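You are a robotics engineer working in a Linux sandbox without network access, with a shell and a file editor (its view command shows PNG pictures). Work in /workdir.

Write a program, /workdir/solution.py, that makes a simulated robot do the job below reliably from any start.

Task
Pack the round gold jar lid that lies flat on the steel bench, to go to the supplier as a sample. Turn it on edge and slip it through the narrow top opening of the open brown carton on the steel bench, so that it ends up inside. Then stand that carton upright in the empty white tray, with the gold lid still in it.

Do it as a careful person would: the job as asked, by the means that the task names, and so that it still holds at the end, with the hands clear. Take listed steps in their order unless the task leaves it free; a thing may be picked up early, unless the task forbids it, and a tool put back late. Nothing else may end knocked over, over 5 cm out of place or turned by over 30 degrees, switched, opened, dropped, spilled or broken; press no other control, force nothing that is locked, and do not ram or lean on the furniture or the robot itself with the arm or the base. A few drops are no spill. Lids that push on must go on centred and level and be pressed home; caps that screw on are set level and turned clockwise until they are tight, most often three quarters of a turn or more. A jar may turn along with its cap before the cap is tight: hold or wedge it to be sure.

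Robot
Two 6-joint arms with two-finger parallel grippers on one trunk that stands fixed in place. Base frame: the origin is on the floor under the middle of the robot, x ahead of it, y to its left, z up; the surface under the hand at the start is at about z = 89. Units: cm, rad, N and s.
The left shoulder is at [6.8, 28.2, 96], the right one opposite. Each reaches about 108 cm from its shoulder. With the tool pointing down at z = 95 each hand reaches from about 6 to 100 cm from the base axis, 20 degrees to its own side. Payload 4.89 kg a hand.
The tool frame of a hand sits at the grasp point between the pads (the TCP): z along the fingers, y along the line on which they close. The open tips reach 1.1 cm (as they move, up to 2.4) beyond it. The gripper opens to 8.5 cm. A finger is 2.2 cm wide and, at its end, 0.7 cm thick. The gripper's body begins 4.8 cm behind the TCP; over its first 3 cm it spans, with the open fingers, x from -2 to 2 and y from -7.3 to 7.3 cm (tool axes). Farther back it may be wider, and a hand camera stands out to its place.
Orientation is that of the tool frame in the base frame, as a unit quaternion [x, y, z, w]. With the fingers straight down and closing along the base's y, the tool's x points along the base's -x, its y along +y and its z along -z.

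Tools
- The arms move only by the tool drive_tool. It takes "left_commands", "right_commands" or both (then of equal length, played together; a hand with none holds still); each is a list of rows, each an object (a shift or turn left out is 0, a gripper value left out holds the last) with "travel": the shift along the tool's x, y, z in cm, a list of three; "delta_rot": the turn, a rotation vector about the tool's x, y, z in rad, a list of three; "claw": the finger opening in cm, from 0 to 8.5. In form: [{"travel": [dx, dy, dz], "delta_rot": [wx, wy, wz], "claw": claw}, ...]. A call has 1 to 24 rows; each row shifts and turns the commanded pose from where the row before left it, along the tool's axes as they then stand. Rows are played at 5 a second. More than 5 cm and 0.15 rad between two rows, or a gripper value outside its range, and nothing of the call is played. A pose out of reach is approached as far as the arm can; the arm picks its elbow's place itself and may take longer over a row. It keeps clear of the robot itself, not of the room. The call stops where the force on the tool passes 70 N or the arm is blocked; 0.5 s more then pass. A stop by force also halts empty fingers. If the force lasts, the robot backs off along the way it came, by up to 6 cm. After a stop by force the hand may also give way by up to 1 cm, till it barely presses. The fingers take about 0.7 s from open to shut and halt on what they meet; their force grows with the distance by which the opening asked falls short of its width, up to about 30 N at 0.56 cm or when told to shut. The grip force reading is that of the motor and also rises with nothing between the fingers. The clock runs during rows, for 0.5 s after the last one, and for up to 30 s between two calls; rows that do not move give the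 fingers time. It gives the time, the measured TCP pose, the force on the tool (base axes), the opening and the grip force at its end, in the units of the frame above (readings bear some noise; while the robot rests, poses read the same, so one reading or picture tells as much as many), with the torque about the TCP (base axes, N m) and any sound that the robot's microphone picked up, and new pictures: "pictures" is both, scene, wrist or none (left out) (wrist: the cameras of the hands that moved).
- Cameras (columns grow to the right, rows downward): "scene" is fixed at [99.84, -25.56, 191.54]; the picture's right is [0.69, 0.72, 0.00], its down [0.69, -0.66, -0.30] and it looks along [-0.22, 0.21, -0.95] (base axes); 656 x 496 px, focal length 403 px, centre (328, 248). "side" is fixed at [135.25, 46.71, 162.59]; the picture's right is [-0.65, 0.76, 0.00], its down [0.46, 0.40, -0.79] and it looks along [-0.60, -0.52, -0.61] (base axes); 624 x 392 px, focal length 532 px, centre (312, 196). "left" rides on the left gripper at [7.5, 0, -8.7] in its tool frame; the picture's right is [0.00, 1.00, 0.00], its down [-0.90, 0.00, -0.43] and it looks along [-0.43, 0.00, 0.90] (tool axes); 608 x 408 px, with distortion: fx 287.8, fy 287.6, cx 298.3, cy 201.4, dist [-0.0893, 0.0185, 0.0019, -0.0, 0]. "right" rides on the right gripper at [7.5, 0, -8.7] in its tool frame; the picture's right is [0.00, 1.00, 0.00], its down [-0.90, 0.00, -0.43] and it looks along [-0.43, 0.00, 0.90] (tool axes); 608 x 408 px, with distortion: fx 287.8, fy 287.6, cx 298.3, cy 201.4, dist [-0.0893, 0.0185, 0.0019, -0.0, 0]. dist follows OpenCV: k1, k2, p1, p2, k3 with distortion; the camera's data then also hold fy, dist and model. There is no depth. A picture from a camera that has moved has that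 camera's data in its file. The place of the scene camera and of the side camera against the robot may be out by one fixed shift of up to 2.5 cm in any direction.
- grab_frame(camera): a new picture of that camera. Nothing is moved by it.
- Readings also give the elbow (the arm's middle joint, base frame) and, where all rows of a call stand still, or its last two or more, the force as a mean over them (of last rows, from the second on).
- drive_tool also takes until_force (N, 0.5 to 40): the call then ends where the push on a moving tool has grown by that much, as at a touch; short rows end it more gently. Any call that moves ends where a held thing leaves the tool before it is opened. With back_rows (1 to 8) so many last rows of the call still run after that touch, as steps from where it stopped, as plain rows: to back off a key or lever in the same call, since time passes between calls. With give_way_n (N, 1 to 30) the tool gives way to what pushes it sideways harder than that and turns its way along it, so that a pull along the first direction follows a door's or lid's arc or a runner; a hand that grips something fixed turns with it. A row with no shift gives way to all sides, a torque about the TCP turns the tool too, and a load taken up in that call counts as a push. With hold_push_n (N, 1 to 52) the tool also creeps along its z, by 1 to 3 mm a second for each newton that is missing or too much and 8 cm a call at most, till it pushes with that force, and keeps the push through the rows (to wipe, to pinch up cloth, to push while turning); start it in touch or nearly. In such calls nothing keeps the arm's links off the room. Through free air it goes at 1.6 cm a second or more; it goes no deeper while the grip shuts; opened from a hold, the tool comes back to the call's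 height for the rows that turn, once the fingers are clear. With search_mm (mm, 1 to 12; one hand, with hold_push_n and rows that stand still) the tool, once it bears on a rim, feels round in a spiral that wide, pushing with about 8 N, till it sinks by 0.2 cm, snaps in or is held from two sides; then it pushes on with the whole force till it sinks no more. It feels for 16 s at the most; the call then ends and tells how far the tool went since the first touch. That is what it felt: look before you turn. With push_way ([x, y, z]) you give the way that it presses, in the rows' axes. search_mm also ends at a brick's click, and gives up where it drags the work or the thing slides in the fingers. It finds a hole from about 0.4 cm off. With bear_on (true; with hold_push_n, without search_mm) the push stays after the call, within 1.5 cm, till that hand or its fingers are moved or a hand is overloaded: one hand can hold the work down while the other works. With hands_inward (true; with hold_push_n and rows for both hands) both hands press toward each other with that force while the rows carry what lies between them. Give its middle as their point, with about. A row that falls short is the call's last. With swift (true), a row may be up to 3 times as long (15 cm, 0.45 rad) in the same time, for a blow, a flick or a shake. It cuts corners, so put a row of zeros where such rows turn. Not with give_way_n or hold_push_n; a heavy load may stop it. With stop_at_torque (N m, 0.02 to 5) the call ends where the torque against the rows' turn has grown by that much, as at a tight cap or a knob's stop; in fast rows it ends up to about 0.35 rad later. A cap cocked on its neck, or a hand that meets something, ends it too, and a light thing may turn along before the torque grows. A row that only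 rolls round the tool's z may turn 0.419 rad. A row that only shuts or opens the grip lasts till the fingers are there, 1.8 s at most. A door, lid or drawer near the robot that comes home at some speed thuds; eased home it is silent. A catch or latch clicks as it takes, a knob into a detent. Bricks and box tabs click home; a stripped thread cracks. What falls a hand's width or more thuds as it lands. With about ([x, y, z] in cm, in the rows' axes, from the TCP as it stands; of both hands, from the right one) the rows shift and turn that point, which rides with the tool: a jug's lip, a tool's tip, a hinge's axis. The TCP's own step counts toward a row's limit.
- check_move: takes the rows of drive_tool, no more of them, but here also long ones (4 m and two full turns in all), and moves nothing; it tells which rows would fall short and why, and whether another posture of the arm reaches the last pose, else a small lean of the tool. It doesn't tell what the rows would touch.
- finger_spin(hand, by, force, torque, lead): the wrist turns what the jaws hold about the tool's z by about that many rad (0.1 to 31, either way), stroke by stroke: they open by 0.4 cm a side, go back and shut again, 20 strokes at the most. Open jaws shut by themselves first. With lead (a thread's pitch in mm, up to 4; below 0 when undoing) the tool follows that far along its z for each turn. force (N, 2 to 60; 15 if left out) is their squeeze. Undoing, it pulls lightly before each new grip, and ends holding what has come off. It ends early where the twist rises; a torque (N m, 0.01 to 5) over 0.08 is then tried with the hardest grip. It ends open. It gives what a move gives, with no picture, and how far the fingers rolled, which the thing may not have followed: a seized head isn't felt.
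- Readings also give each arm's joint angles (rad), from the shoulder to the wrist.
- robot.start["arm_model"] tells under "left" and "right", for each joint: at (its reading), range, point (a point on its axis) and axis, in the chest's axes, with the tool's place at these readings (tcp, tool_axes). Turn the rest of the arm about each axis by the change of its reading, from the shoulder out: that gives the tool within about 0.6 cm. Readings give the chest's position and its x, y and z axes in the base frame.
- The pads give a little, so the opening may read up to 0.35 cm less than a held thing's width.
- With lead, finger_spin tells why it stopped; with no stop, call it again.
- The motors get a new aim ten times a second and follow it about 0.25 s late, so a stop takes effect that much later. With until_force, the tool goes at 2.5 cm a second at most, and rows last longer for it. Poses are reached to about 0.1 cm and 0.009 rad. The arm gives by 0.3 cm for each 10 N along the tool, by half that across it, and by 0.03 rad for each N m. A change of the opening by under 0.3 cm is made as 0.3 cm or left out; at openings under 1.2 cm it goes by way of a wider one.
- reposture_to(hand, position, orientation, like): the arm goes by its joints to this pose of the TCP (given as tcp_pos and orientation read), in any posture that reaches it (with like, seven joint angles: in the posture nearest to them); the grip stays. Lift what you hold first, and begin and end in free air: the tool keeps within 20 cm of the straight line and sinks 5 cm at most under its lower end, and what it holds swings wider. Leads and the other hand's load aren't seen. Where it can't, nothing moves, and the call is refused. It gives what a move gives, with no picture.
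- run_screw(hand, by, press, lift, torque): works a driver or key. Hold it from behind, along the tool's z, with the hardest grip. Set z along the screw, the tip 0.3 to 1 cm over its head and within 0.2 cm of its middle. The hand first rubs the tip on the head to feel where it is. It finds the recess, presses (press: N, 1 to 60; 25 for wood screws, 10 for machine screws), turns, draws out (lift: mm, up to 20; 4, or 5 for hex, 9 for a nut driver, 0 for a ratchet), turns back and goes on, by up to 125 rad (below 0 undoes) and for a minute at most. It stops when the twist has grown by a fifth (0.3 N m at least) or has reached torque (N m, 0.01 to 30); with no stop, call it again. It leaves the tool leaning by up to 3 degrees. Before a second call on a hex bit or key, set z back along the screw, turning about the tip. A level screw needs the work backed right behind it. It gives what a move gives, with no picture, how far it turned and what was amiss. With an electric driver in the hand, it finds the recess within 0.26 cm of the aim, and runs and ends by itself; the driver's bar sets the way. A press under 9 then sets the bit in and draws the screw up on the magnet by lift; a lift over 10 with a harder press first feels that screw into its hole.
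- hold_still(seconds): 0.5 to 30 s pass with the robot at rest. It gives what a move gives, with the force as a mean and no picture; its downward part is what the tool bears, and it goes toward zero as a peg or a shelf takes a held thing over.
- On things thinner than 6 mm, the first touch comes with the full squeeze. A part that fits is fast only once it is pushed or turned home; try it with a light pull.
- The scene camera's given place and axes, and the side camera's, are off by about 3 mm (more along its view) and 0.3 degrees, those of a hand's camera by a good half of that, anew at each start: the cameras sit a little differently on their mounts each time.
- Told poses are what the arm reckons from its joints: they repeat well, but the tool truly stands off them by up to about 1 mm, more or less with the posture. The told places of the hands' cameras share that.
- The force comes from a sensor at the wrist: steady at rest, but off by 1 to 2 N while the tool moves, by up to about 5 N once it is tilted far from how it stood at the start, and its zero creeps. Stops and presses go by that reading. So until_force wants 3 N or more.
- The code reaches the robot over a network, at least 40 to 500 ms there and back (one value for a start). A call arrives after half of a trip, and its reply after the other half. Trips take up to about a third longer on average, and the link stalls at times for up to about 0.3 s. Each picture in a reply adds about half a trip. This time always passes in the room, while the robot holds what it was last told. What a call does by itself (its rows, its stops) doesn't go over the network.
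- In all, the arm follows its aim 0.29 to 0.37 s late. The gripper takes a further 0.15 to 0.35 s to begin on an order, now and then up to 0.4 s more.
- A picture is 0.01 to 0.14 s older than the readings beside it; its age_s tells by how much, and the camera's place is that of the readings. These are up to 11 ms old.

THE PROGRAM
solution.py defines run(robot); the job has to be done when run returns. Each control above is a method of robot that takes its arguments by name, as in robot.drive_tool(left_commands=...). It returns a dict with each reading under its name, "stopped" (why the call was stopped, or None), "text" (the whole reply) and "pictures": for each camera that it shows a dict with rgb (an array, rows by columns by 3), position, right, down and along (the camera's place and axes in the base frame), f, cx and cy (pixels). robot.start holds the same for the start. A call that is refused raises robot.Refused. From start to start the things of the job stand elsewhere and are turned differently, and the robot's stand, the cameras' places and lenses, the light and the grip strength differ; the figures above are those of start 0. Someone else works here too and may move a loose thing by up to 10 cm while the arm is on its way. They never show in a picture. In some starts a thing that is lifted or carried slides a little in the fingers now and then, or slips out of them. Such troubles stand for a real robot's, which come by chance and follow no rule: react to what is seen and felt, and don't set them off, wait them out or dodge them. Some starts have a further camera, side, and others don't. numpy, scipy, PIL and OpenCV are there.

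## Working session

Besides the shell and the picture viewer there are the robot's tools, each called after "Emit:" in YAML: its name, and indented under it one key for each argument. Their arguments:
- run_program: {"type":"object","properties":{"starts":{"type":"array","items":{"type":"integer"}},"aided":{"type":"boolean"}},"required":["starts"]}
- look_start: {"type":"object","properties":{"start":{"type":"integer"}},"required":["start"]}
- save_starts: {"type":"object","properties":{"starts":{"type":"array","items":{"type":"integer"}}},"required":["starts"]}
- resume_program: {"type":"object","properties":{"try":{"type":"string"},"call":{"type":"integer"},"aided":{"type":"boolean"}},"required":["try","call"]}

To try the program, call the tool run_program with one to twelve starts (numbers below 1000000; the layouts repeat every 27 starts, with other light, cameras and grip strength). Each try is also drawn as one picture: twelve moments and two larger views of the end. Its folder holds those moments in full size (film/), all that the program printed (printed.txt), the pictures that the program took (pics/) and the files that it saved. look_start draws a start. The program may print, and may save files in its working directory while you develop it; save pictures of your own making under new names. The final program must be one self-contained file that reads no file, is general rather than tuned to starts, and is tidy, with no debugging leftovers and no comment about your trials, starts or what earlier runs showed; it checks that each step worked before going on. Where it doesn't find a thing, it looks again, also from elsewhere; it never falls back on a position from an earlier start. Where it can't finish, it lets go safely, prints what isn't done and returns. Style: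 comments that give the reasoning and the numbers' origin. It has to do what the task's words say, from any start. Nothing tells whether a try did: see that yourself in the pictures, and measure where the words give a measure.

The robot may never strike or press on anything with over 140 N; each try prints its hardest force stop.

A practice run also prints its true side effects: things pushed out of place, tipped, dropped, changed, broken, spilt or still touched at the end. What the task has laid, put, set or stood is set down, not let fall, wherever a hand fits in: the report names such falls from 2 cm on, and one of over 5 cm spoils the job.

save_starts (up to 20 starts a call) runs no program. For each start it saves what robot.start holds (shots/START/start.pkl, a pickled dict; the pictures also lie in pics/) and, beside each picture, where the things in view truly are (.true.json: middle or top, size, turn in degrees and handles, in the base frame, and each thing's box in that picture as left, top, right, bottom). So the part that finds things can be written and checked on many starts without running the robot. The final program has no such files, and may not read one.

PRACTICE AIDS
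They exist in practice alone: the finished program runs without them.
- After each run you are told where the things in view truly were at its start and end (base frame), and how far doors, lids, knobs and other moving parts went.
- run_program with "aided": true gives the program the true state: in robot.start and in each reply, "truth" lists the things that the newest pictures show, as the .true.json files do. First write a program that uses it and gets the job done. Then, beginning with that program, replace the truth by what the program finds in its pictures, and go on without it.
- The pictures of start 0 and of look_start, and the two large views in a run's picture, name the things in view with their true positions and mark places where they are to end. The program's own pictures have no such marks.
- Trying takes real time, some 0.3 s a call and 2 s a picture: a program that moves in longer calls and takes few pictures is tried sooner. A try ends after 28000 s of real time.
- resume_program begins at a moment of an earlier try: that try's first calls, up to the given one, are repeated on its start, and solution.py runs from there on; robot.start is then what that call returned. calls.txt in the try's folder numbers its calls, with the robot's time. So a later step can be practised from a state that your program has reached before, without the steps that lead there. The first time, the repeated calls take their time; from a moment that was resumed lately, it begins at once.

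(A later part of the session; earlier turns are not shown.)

View /workdir/v/a.png

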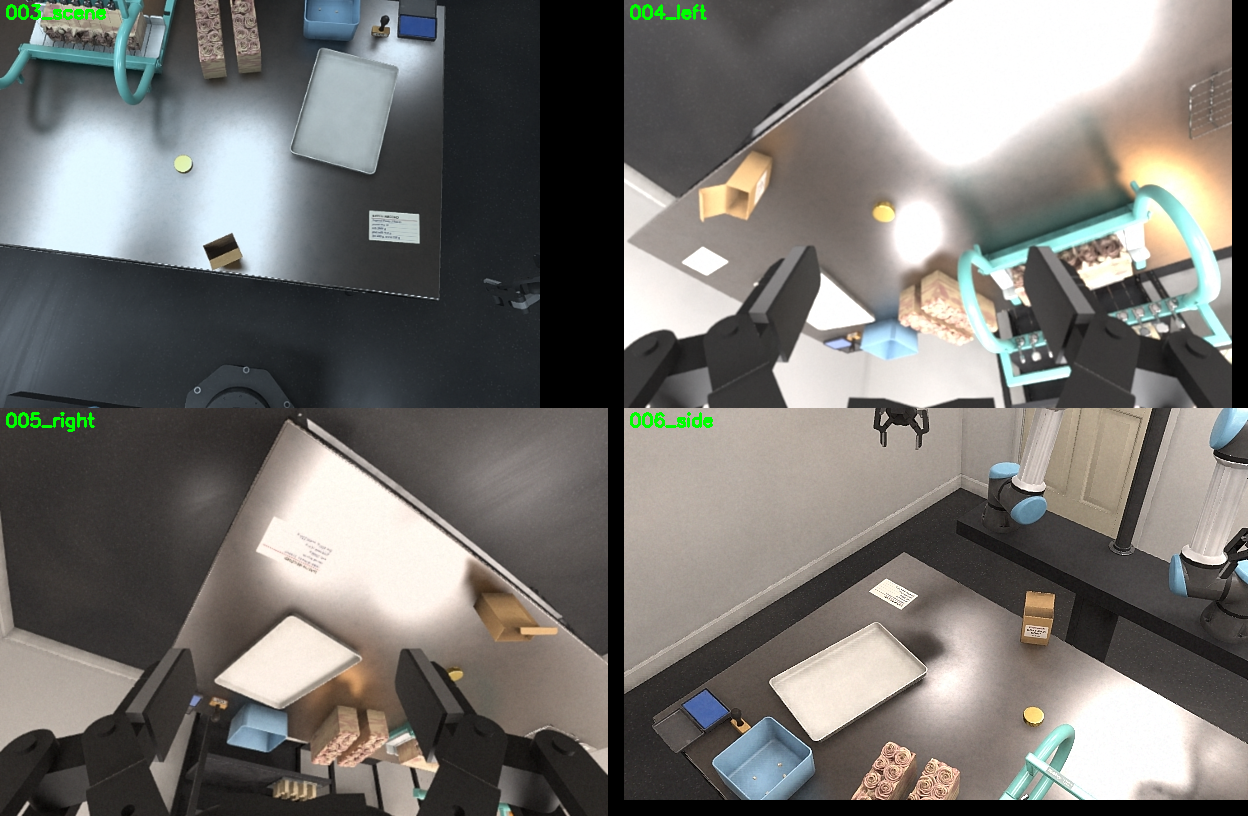

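```bash
cd /workdir && wc -l src/* && cat src/a_head.py src/b_see.py
```

```text
   57 src/a_head.py
  381 src/b_see.py
  192 src/c_move.py
  349 src/d_job.py
   42 src/z_dev.py
 1021 total
"""Slip the gold lid into the open carton, then stand the carton in the white tray.

The lid is taken by its rim with the hand lying low, so that one swing of the
wrist puts it on edge.  The carton is then carried by its two narrow walls.
Things are found by laying their known outlines over the edges in the pictures,
and are looked at again just before each touch, as they may have been moved.

Lengths are in cm and angles in rad, in the base frame unless said otherwise.
"""
import itertools

import cv2
import numpy as np
from scipy.spatial import Delaunay, cKDTree
from scipy.spatial.transform import Rotation

UP = np.array([0.0, 0.0, 1.0])

# Measures of the things of the job.
BENCH = 89.0
LID_RADIUS, LID_HEIGHT = 2.35, 1.5
CARTON_HALF = (3.62, 1.83)          # half length and half width of the card as it shows
CARTON_HEIGHT = 10.0
FLAP_TIP = (4.57, 2.7)              # out from the mouth's middle and up: 3.7 long, at 45 degrees
TAB_TIP = (3.77, 3.4)               # the tuck tab, 1.1 long, is folded back towards the mouth
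TRAY_HALF = (16.3, 11.3)            # to the middle of the rim
TRAY_RIM, TRAY_FLOOR = 2.2, 0.4     # heights over the bench
# The part of the bench where a hand can work; the fixed clutter begins behind it.
WORK_X, WORK_Y = (42.0, 102.0), (-56.0, 56.0)


class Setback(Exception):
    """A step did not work out; the job goes on from a new look at the bench."""


def length(v):
    return np.linalg.norm(v, axis=-1)


def unit(v):
    return v / length(v)[..., None]


def heading(angle):
    """The level unit vector at this angle from the base's x."""
    return np.stack([np.cos(angle), np.sin(angle), np.zeros_like(angle)], -1)


def wrapped(angle):
    return (angle + np.pi) % (2 * np.pi) - np.pi


def grid(*axes):
    """All combinations of the values given for each coordinate, one in a row."""
    return np.stack(np.meshgrid(*axes, indexing="ij"), -1).reshape(-1, len(axes))


# ---------------------------------------------------------------- seeing

class View:
    """One picture, freed of lens distortion and colour cast, with its edges and colours."""

    TURNS = 12      # edge directions, 15 degrees apart

    def __init__(self, picture):
        rgb = np.ascontiguousarray(picture["rgb"])
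        lens = np.array([[picture["f"], 0, picture["cx"]],
                         [0, picture.get("fy", picture["f"]), picture["cy"]], [0, 0, 1]])
        if "dist" in picture:
            rgb = cv2.undistort(rgb, lens, np.array(picture["dist"], float))
        self.position = np.array(picture["position"], float)
        # Only the hand cameras have a distortion; the fixed ones may stand 2.5 cm off their given place.
        self.doubt = 0.3 if "dist" in picture else 2.5
        self.matrix = lens @ np.array([picture["right"], picture["down"], picture["along"]])
        self.focal = picture["f"]
        self.size = rgb.shape[1::-1]
        rgb = self.balanced(cv2.GaussianBlur(rgb.astype(np.float32), (0, 0), 0.7))
        red, green, blue = np.moveaxis(rgb, -1, 0)
        hue, saturation, self.bright = np.moveaxis(cv2.cvtColor(rgb / 255, cv2.COLOR_RGB2HSV), -1, 0)
        # Kraft card keeps a hue of 28 to 35 degrees and a saturation over 0.4 in any light.
        self.brown = ((hue > 22) & (hue < 42) & (saturation > 0.33)).astype(np.float32)
        self.teal = (hue > 140) & (hue < 185) & (saturation > 0.25) & (self.bright > 0.15)
        self.pale = ((saturation < 0.2) & (self.bright > 0.4)).astype(np.float32)
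        # Gold lacks blue, while its red and green are alike; the factor 1.4 makes card score 0.
        self.gold = (green - blue - 1.4 * np.abs(red - green)) / (green + 25)
        self.edges = self.edge_maps(rgb)

    @staticmethod
    def balanced(rgb):
        """The steel and the tray are grey, which tells the cast. Burnt-out pixels have none."""
        some = rgb[::3, ::3].reshape(-1, 3)
        high, low = some.max(1), some.min(1)
        grey = some[(high > 70) & (high < 240) & (low > 0.75 * high)]
        if len(grey) < 100:
            return rgb
        cast = np.median(grey / grey.mean(1, keepdims=True), 0)
        share = np.clip((255 - rgb.max(2, keepdims=True)) / 30, 0, 1)
        return rgb / (1 + share * (cast - 1))

    def edge_maps(self, rgb):
        """For each direction, from 0 to 1: how much more the colour changes across it than along.

        The change is taken from the structure tensor, so a thin line counts as a step does.
        6 grey levels a pixel give one half: well over the grain and the blurred reflections.
        """
        dx = cv2.Sobel(rgb, cv2.CV_32F, 1, 0, scale=1 / 8)
        dy = cv2.Sobel(rgb, cv2.CV_32F, 0, 1, scale=1 / 8)
        xx, xy, yy = (cv2.GaussianBlur((a * b).mean(2), (0, 0), 0.8)
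                      for a, b in ((dx, dx), (dx, dy), (dy, dy)))
        angles = np.arange(self.TURNS, dtype=np.float32)[:, None, None] * np.pi / self.TURNS
        sin, cos = np.sin(angles), np.cos(angles)
        across = np.sqrt(np.maximum(sin * sin * xx - 2 * sin * cos * xy + cos * cos * yy, 0))
        excess = np.maximum(across - 1.5 * np.roll(across, self.TURNS // 2, 0), 0)
        return excess / (excess + 6)

    def pixel(self, points):
        seen = (points - self.position) @ self.matrix.T
        return seen[..., :2] / np.maximum(seen[..., 2:], 1e-3)

    def on_level(self, pixel, z):
        """The point at height z that this pixel shows."""
        ray = np.linalg.solve(self.matrix, [*pixel, 1.0])
        return self.position + ray * (z - self.position[2]) / min(ray[2], -1e-3)

    def read(self, image, points, layer=None):
        """The image's values at these points of the room; 0 outside the picture."""
        u, v = np.moveaxis(np.rint(self.pixel(points)).astype(int), -1, 0)
        inside = (u >= 0) & (u < self.size[0]) & (v >= 0) & (v < self.size[1])
        where = (v * inside, u * inside)
        return image[where if layer is None else (layer, *where)] * inside

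    def shows(self, points):
        return self.read(self.bright >= 0, points)

    def on_edges(self, points, tangents, edges=None):
        """The edge strength at points of an outline, in the outline's direction there."""
        way = self.pixel(points + 0.1 * tangents) - self.pixel(points)
        layer = np.rint(np.arctan2(way[..., 1], way[..., 0]) * self.TURNS / np.pi).astype(int)
        return self.read(self.edges if edges is None else edges, points, layer % self.TURNS)

    def widened(self, image, slack, place):
        """The image's high values spread by as much as `slack` cm cover at that place."""
        reach = int(np.ceil(slack * self.focal / length(place - self.position)))
        return cv2.dilate(image, cv2.getStructuringElement(cv2.MORPH_ELLIPSE, (2 * reach + 1,) * 2))

    def widened_edges(self, slack, place):
        """The edges for a rough search in steps of twice the slack."""
        return np.array([self.widened(layer, slack, place) for layer in self.edges])


def placed(points, poses, shift=True):
    """Model points at each of the poses (x, y, z, yaw, pitch about the model's x)."""
    axes = Rotation.from_euler("ZX", poses[:, 3:]).as_matrix()
    return points @ axes.transpose(0, 2, 1) + shift * poses[:, None, :3]


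def outline(segments, spacing):
    """Evenly spaced points on the segments, and the segments' directions at them."""
    points, tangents = [], []
    for a, b in np.array(segments, float):
        count = max(1, round(np.linalg.norm(b - a) / spacing))
        points += [a + (b - a) * (i + 0.5) / count for i in range(count)]
        tangents += [unit(b - a)] * count
    return np.array(points), np.array(tangents)


def climb(score, pose, steps, rounds=4):
    """Go to the best of the neighbouring poses until none is better, with ever halved steps."""
    offsets = grid(*[(0, -s, s) if s else (0,) for s in steps])
    for _ in range(rounds):
        for _ in range(6):
            scores = score(pose + offsets)
            pose = pose + offsets[scores.argmax()]
            if scores.argmax() == 0:
                break
        offsets = offsets / 2
    return pose, scores.max()


def in_work_area(place):
    return WORK_X[0] < place[0] < WORK_X[1] and WORK_Y[0] < place[1] < WORK_Y[1]


def circle(count):
    """Unit radii and tangents round a level circle."""
    angles = np.arange(count) * 2 * np.pi / count
    return heading(angles), heading(angles + np.pi / 2)


def gold_near(view, middle, radii):
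    """How much more golden a disc is than its surroundings, at the most golden of three rings.

    In a lamp's reflection the lid's face burns out, and only its rounded edge stays golden.
    """
    rings = [view.read(view.gold, middle + radii * LID_RADIUS * r) for r in (0.5, 0.85, 0.97, 1.5)]
    return max(ring.mean() for ring in rings[:3]) - max(np.median(rings[3]), 0)


def find_lid(view, near=None, within=13.0):
    """The middle of the flat lying lid's foot, or None: a golden circle of the lid's size."""
    top = BENCH + LID_HEIGHT - 0.1
    radii, tangents = circle(32)
    ring = radii * (LID_RADIUS - 0.05)
    if near is None:
        spots = grid(np.arange(*WORK_X, 0.5), np.arange(*WORK_Y, 0.5), [top])
    else:
        spots = grid(*[np.arange(c - within, c + within, 0.4) for c in near[:2]], [top])
    spots = spots[view.shows(spots)]
    if not len(spots):
        return None
    wide = view.widened_edges(0.2, spots[np.linalg.norm(spots - view.position, axis=1).argmin()])
    rough = view.on_edges(spots[:, None] + ring[::2], tangents[::2], wide).mean(1)
    found = []
    for _ in range(6):
        spot = spots[rough.argmax()]
        rough[np.linalg.norm(spots - spot, axis=1) < LID_RADIUS] = 0
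        spot, fit = climb(lambda s: view.on_edges(s[:, None] + ring, tangents).mean(1),
                          spot, (0.2, 0.2, 0), 3)
        gold = gold_near(view, spot, radii)
        if fit > 0.3 and gold > 0.02:
            found.append((fit + min(gold, 0.2), spot))
    return np.append(max(found, key=lambda f: f[0])[1][:2], BENCH) if found else None


def lid_in_hand(view, pose):
    """The held lid's middle in the tool's frame, and its tilt from the way it was taken.

    Its face shows whole, and of its lower edge the half towards the camera.
    """
    radii, tangents = circle(32)
    near = radii[:, 0] < -0.5
    points = np.vstack([radii * LID_RADIUS + UP * 0.6, radii[near] * LID_RADIUS - UP * 0.75])
    tangents = np.vstack([tangents, tangents[near]])
    axes = tool_axes(pose)

    def score(guesses, edges=None):
        middles = pose[:3] + guesses[:, :3] @ axes.T
        turns = Rotation.from_euler("ZY", np.column_stack(
            [np.full(len(guesses), pose[3]), LID_PITCH - pose[4] + guesses[:, 3]])).as_matrix()
        turns = turns.transpose(0, 2, 1)
        return view.on_edges(middles[:, None] + points @ turns, tangents @ turns, edges).mean(1)

    shifts = np.arange(-1.2, 1.3, 0.15)
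    guesses = grid(shifts, [0], shifts, np.arange(-0.6, 0.7, 0.15)) + (*LID_IN_HAND, 0)
    rough = score(guesses, view.widened_edges(0.08, pose[:3]))
    found = [climb(score, guess, (0.08, 0.08, 0.08, 0.08), 2) for guess in guesses[np.argsort(-rough)[:5]]]
    best, fit = max(found, key=lambda f: f[1])
    return best[:3], best[3], fit


class Carton:
    """A pose of the carton: its mouth's middle, its yaw and its pitch about the long side.

    In the carton's own axes x runs along the mouth, y towards the flap and z up.
    """

    A, B = CARTON_HALF
    # Each panel as a corner and two sides: four walls, mouth, flap and tab. The mouth counts
    # as hiding what lies behind it, since the inside is too dark to show its edges.
    PANELS = np.array([
        [(-A, -B, 0), (2 * A, 0, 0), (0, 0, -CARTON_HEIGHT)],
        [(-A, B, 0), (2 * A, 0, 0), (0, 0, -CARTON_HEIGHT)],
        [(-A, -B, 0), (0, 2 * B, 0), (0, 0, -CARTON_HEIGHT)],
        [(A, -B, 0), (0, 2 * B, 0), (0, 0, -CARTON_HEIGHT)],
        [(-A, -B, 0), (2 * A, 0, 0), (0, 2 * B, 0)],
        [(-A, B, 0), (2 * A, 0, 0), (0, FLAP_TIP[0] - B, FLAP_TIP[1])],
        [(0.2 - A, *FLAP_TIP), (2 * A - 0.4, 0, 0), (0, *np.subtract(TAB_TIP, FLAP_TIP))]])
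    CORNER, SIDE_1, SIDE_2 = PANELS.transpose(1, 0, 2)
    EDGE, TANGENT = outline(
        [(c + s, c + s + t) for c, a, b in PANELS[:2] for s, t in ((0, b), (a, b))]
        + [(c + s, c + s + a) for c, a, b in PANELS[:4] for s in (0, b)]
        + [(c + s, c + s + t) for c, a, b in PANELS[5:] for s, t in ((0, b), (a, b), (b, a))], 0.7)
    SKIN = np.array([c + i * a + j * b for c, a, b in PANELS
                     for i, j in grid(np.linspace(0, 1, 5), np.linspace(0, 1, 5))])
    FINE_SKIN = np.array([c + i * a + j * b for c, a, b in PANELS
                          for i, j in grid(np.linspace(0, 1, 9), np.linspace(0, 1, 13))])
    MOUTH = grid(np.linspace(-2.6, 2.6, 5), (-0.9, 0, 0.9), [0])
    FLAP = grid(np.linspace(-2.6, 2.6, 5), (0.3, 0.55, 0.8), [0]) @ [
        (1, 0, 0), SIDE_2[5], (0, 0, 0)] + (0, B, 0)

    def __init__(self, pose):
        self.pose = np.array(pose, float)
        self.mouth = self.pose[:3]
        self.axes = Rotation.from_euler("ZX", self.pose[3:]).as_matrix()
        self.back = heading(self.pose[3] + np.pi / 2)

    def skin(self):
        return self.FINE_SKIN @ self.axes.T + self.mouth

    def hides(self, points, eye):
        """Which of these points, in the carton's axes, lie behind a panel as seen from the eye."""
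        ray = (eye - self.mouth) @ self.axes - points
        normal = np.cross(self.SIDE_1, self.SIDE_2)
        offset = points[:, None] - self.CORNER
        share = -(offset * normal).sum(2) / (ray @ normal.T + 1e-9)
        hit = offset + share[..., None] * ray[:, None]
        a, b = ((hit * side).sum(2) / (side * side).sum(1) for side in (self.SIDE_1, self.SIDE_2))
        return ((share > 1e-3) & (share < 1) & (a > 0) & (a < 1) & (b > 0) & (b < 1)).any(1)

    def scorer(self, view, edges=None):
        """A function that rates poses near this one by the share of outline that lies on edges."""
        free = ~self.hides(self.EDGE, view.position)
        points, tangents = self.EDGE[free], self.TANGENT[free]
        return lambda poses: view.on_edges(placed(points, poses), placed(tangents, poses, False),
                                           edges).mean(1)

    def looks_right(self, view, poses):
        """From 0 to 1: the carton's place is brown, and its mouth is darker than its flap."""
        brown = view.read(view.brown, placed(self.SKIN[::2] * 0.9, poses)).mean(1)
        mouth, flap = (view.read(view.bright, placed(p, poses)).mean(1) for p in (self.MOUTH, self.FLAP))
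        return 0.7 * brown + 0.3 * np.clip(2 * (flap - mouth) / (flap + mouth + 0.01), 0, 1)

    def gold_inside(self, view):
        """The golden area, in cm2, that shows through the mouth."""
        points = grid(np.arange(-3.1, 3.1, 0.05), np.arange(-1.5, 1.5, 0.05), [0]) @ self.axes.T + self.mouth
        return (view.read(view.gold, points) > 0.08).sum() * 0.05 ** 2

    def refined(self, view, steps=(0.2, 0.2, 0, 0.04, 0)):
        pose, fit = climb(self.scorer(view), self.pose, steps)
        carton = Carton(pose)
        carton.fit, carton.colour = fit, carton.looks_right(view, pose[None])[0]
        return carton


def brown_spots(view, near):
    """Where on the bench the largest brown patches are that may be the carton."""
    mask = cv2.morphologyEx(view.brown.astype(np.uint8), cv2.MORPH_OPEN, np.ones((3, 3)))
    _, _, stats, middles = cv2.connectedComponentsWithStats(mask)
    spots = []
    for stat, middle in zip(stats[1:], middles[1:]):
        spot = view.on_level(middle, BENCH + 8)
        area = stat[cv2.CC_STAT_AREA] * (np.linalg.norm(spot - view.position) / view.focal) ** 2
        # Even from straight above the carton covers 45 cm2; a third of that will do.
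        if area > 15 and in_work_area(spot) and (near is None or np.hypot(*(spot - near)[:2]) < 18):
            spots.append((area, spot))
    return [spot for _, spot in sorted(spots, key=lambda s: -s[0])[:3]]


def find_carton(view, tray, last=None):
    """The upright carton, or None. Every yaw is tried round each brown patch near its last place."""
    found = [last.refined(view)] if last else []
    for spot in brown_spots(view, last.mouth if last else None):
        floor = floor_at(spot, tray)
        wide = view.widened_edges(0.3, spot)
        shifts = grid(np.arange(-5.4, 5.5, 0.6), np.arange(-5.4, 5.5, 0.6), [0], [0], [0])
        rough = []
        for yaw in np.radians(np.arange(0, 360, 10)):
            guess = Carton([*spot[:2], floor + CARTON_HEIGHT, yaw, 0])
            poses = guess.pose + shifts
            colour = guess.looks_right(view, poses)
            poses, colour = poses[np.argsort(-colour)[:120]], -np.sort(-colour)[:120]
            scores = guess.scorer(view, wide)(poses) + 0.5 * colour
            rough.append((scores.max(), poses[scores.argmax()]))
        found += [Carton(pose).refined(view) for _, pose in sorted(rough, key=lambda r: -r[0])[:5]]
    # Where the hand hides the flap, the carton fits both ways round; then it stands as it stood.
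    best = max(found, key=lambda c: c.fit + 0.5 * c.colour + 0.1 * (last and c is found[0] or 0), default=None)
    return best if best and best.fit > CARTON_FIT and best.colour > CARTON_COLOUR else None

CARTON_FIT, CARTON_COLOUR = 0.28, 0.45

class Tray:
    """A pose of the tray: the middle of its rim, and its yaw."""

    A, B = TRAY_HALF
    # The straight parts of the rim; its corners are rounded with about 2 cm.
    EDGE, TANGENT = outline([[(2 - A, B, 0), (A - 2, B, 0)], [(2 - A, -B, 0), (A - 2, -B, 0)],
                             [(A, 2 - B, 0), (A, B - 2, 0)], [(-A, 2 - B, 0), (-A, B - 2, 0)]], 1.5)
    FLOOR = grid(np.linspace(-13, 13, 6), np.linspace(-8, 8, 4), [TRAY_FLOOR - TRAY_RIM])

    def __init__(self, pose):
        self.pose = np.array(pose, float)
        self.middle = self.pose[:3]
        self.axes = Rotation.from_euler("Z", self.pose[3]).as_matrix()

    def rim(self):
        return self.EDGE @ self.axes.T + self.middle

    def depth_inside(self, points):
        """How far inside the rim these points lie, seen from above; below 0 outside."""
        return (TRAY_HALF - np.abs((points - self.middle) @ self.axes)[..., :2]).min(-1)


def find_tray(view, near=None):
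    """The tray, or None: a pale rectangle of its size, of which an arm may hide a part."""
    def score(poses, edges=None, every=1):
        return view.on_edges(placed(Tray.EDGE[::every], poses),
                             placed(Tray.TANGENT[::every], poses, False), edges).mean(1)

    def pale(poses):
        return view.read(view.pale, placed(Tray.FLOOR, poses)).mean(1)

    top = [BENCH + TRAY_RIM - 0.1]
    if near is None:
        spots = grid(np.arange(WORK_X[0] + 8, WORK_X[1] + 12, 1.2), np.arange(*WORK_Y, 1.2), top, [0], [0])
    else:
        spots = grid(*[np.arange(c - 13, c + 13, 1.0) for c in near[:2]], top, [0], [0])
    wide = view.widened_edges(0.6, np.median(spots[:, :3], 0))
    rough = []
    for yaw in np.radians(np.arange(0, 180, 5)):
        poses = spots + (0, 0, 0, yaw, 0)
        poses = poses[pale(poses) > 0.35]
        if len(poses):
            scores = score(poses, wide, 2)
            rough.append((scores.max(), poses[scores.argmax()]))
    found = [climb(score, pose, (0.4, 0.4, 0, 0.02, 0), 3)
             for _, pose in sorted(rough, key=lambda r: -r[0])[:4]]
    pose, fit = max(found, key=lambda f: f[1], default=(None, 0))
    if fit < TRAY_FIT or pose is None:
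        return None
    tray = Tray(pose)
    tray.fit = fit
    return tray

TRAY_FIT = 0.35


def floor_at(place, tray):
    """The height of what a thing stands on at this place."""
    return BENCH + (TRAY_FLOOR if tray and tray.depth_inside(place) > 0 else 0)


def find_cutter(views):
    """Points that fill the teal soap cutter, whose loops arch over the bench near the lid.

    A point counts if it is teal in two views, and in no other view shows something bright behind it.
    """
    points = grid(np.arange(50, 115, 1.2), np.arange(-60, 80, 1.2), np.arange(BENCH + 1, BENCH + 40, 1.2))
    votes, free = 0, False
    for view in views:
        if view.teal.any():
            place = view.on_level(np.argwhere(view.teal).mean(0)[::-1], BENCH + 15)
            teal = view.read(view.widened(view.teal.astype(np.uint8), view.doubt + 0.5, place), points)
            votes, free = votes + teal, free | (teal == 0) & (view.read(view.bright, points) > 0.3)
    return points[np.zeros(len(points), bool) | (votes >= 2) & ~np.asarray(free)]
```

```bash
cd /workdir && cat src/c_move.py
```

```text
# ---------------------------------------------------------------- moving
#
# A hand's pose is (x, y, z, yaw, pitch): the jaws always close along a level line. Yaw is the
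# heading of the camera's side. At pitch 0 the fingers point down; with a positive pitch they
# point towards the camera's side, so that the camera comes to ride on top.

# Room to spare, in cm: less than TIGHT rules a move out, more than ROOMY brings nothing.
TIGHT, ROOMY = 0.8, 3.5


def tool_axes(poses):
    """The tool's x, y and z as columns."""
    side, sin, cos = heading(poses[..., 3]), np.sin(poses[..., 4:]), np.cos(poses[..., 4:])
    return np.stack([side * cos + UP * sin, np.cross(side, UP), side * sin - UP * cos], -1)


def pose_for(place, point, yaw, pitch):
    """The pose that brings this point of the tool's frame to that place."""
    pose = np.array([*place, yaw, pitch])
    pose[:3] -= tool_axes(pose) @ point
    return pose


def raised(poses, by):
    return poses + (0, 0, by, 0, 0)


def drawn_back(poses, by):
    """Poses moved back along the fingers."""
    return poses - by * np.concatenate([tool_axes(poses)[..., 2], 0 * poses[..., 3:]], -1)


def sampled(waypoints, step=2.0, turn=0.1):
    """Poses on the straight lines through the waypoints, no more than step and turn apart."""
    poses = [waypoints[0]]
    for a, b in zip(waypoints, waypoints[1:]):
        count = int(np.ceil(max(length((b - a)[:3]) / step, length((b - a)[3:]) / turn)))
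        poses += list(np.linspace(a, b, count + 1)[1:])
    return np.array(poses)


def hand_balls(opening, load):
    """Balls (x, y, z, radius) in the tool's frame that cover the hand and what it holds."""
    half = opening / 2
    pad = grid((-0.65, 0.65), [half + 0.35], (1.3, 0.1, -1.1), [0.7])
    jaw = np.vstack([pad, (0, half + 1.8, -3.2, 1.9), (0, 5.2, -6.8, 2.1)])     # pad and linkage
    body = [(0, 0, -7, 2.4), (-4.2, 0, -10.1, 2.4), (8.4, 0, -10.2, 2.6),       # palm, plug, camera
            (0, 0, -13, 4), (0, 0, -18, 4)]
    return np.vstack([jaw, jaw * (1, -1, 1, 1), body, *load])


class Hand:
    """One arm: where its links lie for a pose of the tool, and the calls that move it."""

    ARM_RADII = np.array([7.5, 6, 5.5, 5.5, 5.5, 5.5, 6, 5.5, 5.5, 5])      # elbow to wrist

    def __init__(self, robot, name):
        self.robot, self.name, self.reply = robot, name, robot.start
        self.load = []      # balls round the thing that it holds
        model, chest = robot.start["arm_model"][name], np.array(robot.start["chest position"])
        self.base, shoulder, _, elbow, wrist_1, wrist_2, _ = chest + model["point"]
        across, fingers = np.array(model["axis"][1]), np.array(model["tool_axes"][2])
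        self.hand_length = (chest + model["tcp"] - wrist_2) @ fingers
        wrist = chest + model["tcp"] - self.hand_length * fingers
        self.upper, self.fore, self.link = (length(np.cross(v, across)) for v in (
            elbow - shoulder, wrist_1 - elbow, wrist - wrist_1))
        self.offset = (wrist - self.base) @ across
        self.roll_limit = model["range"][6][1]
        # It waits high up on its own side, from where its camera overlooks the bench.
        self.park = np.array([54, 1.07 * self.base[1], BENCH + 39,
                              np.pi - 0.55 * np.sign(self.base[1]), -0.3])

    @property
    def opening(self):
        return self.reply[self.name + "_opening"]

    @property
    def axes(self):
        return Rotation.from_quat(self.reply[self.name + "_orientation"]).as_matrix()

    @property
    def pose(self):
        side, fingers = np.cross(UP, self.axes[:, 1]), self.axes[:, 2]
        return np.array([*self.reply[self.name + "_tcp_pos"], np.arctan2(side[1], side[0]),
                         np.arctan2(fingers @ side, -fingers[2])])

    def links(self, poses):
        """The middles of the arm's balls, how far it is from full stretch, and the wrist's roll.

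        Shoulder, elbow and first wrist joint turn in one upright plane, the wrist lies beside
        that plane by a fixed offset, and the elbow is up.
        """
        x, _, z = np.moveaxis(tool_axes(poses), -1, 0)
        wrist = poses[:, :3] - self.hand_length * z - self.base
        share = np.clip(self.offset / length(wrist[:, :2]), -1, 1)
        across = heading(np.arctan2(wrist[:, 1], wrist[:, 0]) + np.arccos(share))
        link = unit(np.cross(z, across))
        wrist_2 = wrist - self.link * link
        wrist_1 = wrist_2 - self.offset * across
        span = length(wrist_1)[:, None]
        along = np.clip((self.upper ** 2 + span ** 2 - self.fore ** 2) / (2 * span), 0, self.upper)
        elbow = (along * wrist_1 + np.sqrt(self.upper ** 2 - along ** 2) * np.cross(wrist_1, across)) / span
        middles = [elbow + (wrist_1 - elbow) * s for s in np.linspace(0, 1, 7)]
        middles += [(wrist_1 + wrist_2) / 2, wrist_2, wrist]
        roll = np.arctan2((z * np.cross(x, link)).sum(1), -(x * link).sum(1))
        return self.base + np.stack(middles, 1), self.upper + self.fore - span[:, 0], roll

    def ease(self, poses, things, opening=8.5, load=None):
        """For each pose the least room, in cm: to the things, the bench, the own arm or a limit."""
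        arm, stretch, roll = self.links(poses)
        ease = np.min([(arm[..., 2] - self.ARM_RADII).min(1) - BENCH, 2 * (stretch - 0.2),
                       20 * (self.roll_limit - 0.04 - np.abs(roll))], 0)
        open_ = ease > 0
        arm, poses = arm[open_], poses[open_]
        balls = hand_balls(opening, self.load if load is None else load)
        hand = poses[:, None, :3] + balls[:, :3] @ tool_axes(poses).transpose(0, 2, 1)
        gaps = [things.query(middles, distance_upper_bound=radii.max() + ROOMY)[0] - radii
                for middles, radii in ((arm, self.ARM_RADII), (hand, balls[:, 3]))]
        # The balls overstate the forearm and the hand by about 1 cm between them.
        gaps.append((length(hand[:, :, None] - arm[:, None, :7]) - self.ARM_RADII[:7]).min(2) - balls[:, 3] + 1)
        ease[open_] = np.minimum(ease[open_], np.hstack(gaps).min(1))
        return np.minimum(ease, ROOMY)

    def effort(self, start, goal):
        """A cost of the move, so small that it only decides between about equally roomy plans."""
        roll = self.links(np.array([start, goal]))[2]
        return 0.01 * length((goal - start)[:3]) + 0.2 * abs(roll[1] - roll[0])

    def parked_surface(self):
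        """Points on the parked arm, for the other arm to keep clear of."""
        balls = hand_balls(8.5, [])
        middles = np.vstack([self.links(self.park[None])[0][0],
                             self.park[:3] + balls[:, :3] @ tool_axes(self.park).T])
        radii = np.append(self.ARM_RADII, balls[:, 3]) + 2
        return (middles[:, None] + radii[:, None, None] * unit(grid(*[(-1, -0.3, 0.3, 1)] * 3))).reshape(-1, 3)

    def route(self, start, goal, things, opening):
        """Waypoints from start to goal: the plainest way with room to spare, or None.

        Detours go higher, nearer to the shoulder, or turn with the fingers pointing down.
        """
        wanted = self.ease(np.array([start, goal]), things, opening).min() - 0.2
        short = wrapped(goal[3] - start[3])
        best = (min(TIGHT, wanted), None)
        detours = [None, *itertools.product((0, 12), (0, 6, 14, 24), (1, 0))]
        for detour, turn in itertools.product(detours, (short, short - 2 * np.pi * np.sign(short))):
            way = np.array([start, goal])
            way[1, 3] = start[3] + turn
            if detour:
                nearer, higher, keep_pitch = detour
                above = way.copy()
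                above[:, 2] = way[:, 2].max() + higher
                inner = above * (1, 1, 1, 1, keep_pitch)
                inner[:, :2] -= nearer * unit(inner[:, :2] - self.base[:2])
                way = np.array([way[0], above[0], *inner, above[1], way[1]] if not nearer
                               else [way[0], *inner, way[1]])
            ease = self.ease(sampled(way), things, opening).min()
            if ease >= wanted:
                return way
            if ease > best[0]:
                best = (ease, way)
        return best[1]

    def drive(self, rows, **options):
        self.reply = self.robot.drive_tool(**{self.name + "_commands": rows}, **options)
        return self.reply["stopped"]

    def follow(self, waypoints, step=4.5, turn=0.13, opening=None, touch=None):
        """Go through the waypoints. With `touch` (N), tell whether a touch ended the move."""
        start = self.pose
        start[3] = waypoints[0][3] + wrapped(start[3] - waypoints[0][3])
        poses = sampled([start, *waypoints], step, turn)[1:]
        for first in range(0, len(poses), 24):
            rows, place, axes = [], self.pose[:3], self.axes
            for pose in poses[first:first + 24]:
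                rows.append({"travel": ((pose[:3] - place) @ axes).tolist(),
                             "delta_rot": Rotation.from_matrix(axes.T @ tool_axes(pose)).as_rotvec().tolist()})
                place, axes = pose[:3], tool_axes(pose)
            if opening is not None:
                rows[0]["claw"] = opening
            stopped = self.drive(rows, **({"until_force": touch} if touch else {}))
            if stopped and touch and "force" in stopped:
                return True
            # Poses are reached to 0.1 cm and 0.009 rad; long moves add a few times that.
            if stopped or length(self.pose[:3] - place) > 1.2 or np.abs(self.axes - axes).max() > 0.05:
                raise Setback(f"the {self.name} hand did not arrive: {stopped or 'out of reach'}")
        return False

    def grip(self, opening):
        self.drive([{"claw": opening}] * 3)
```

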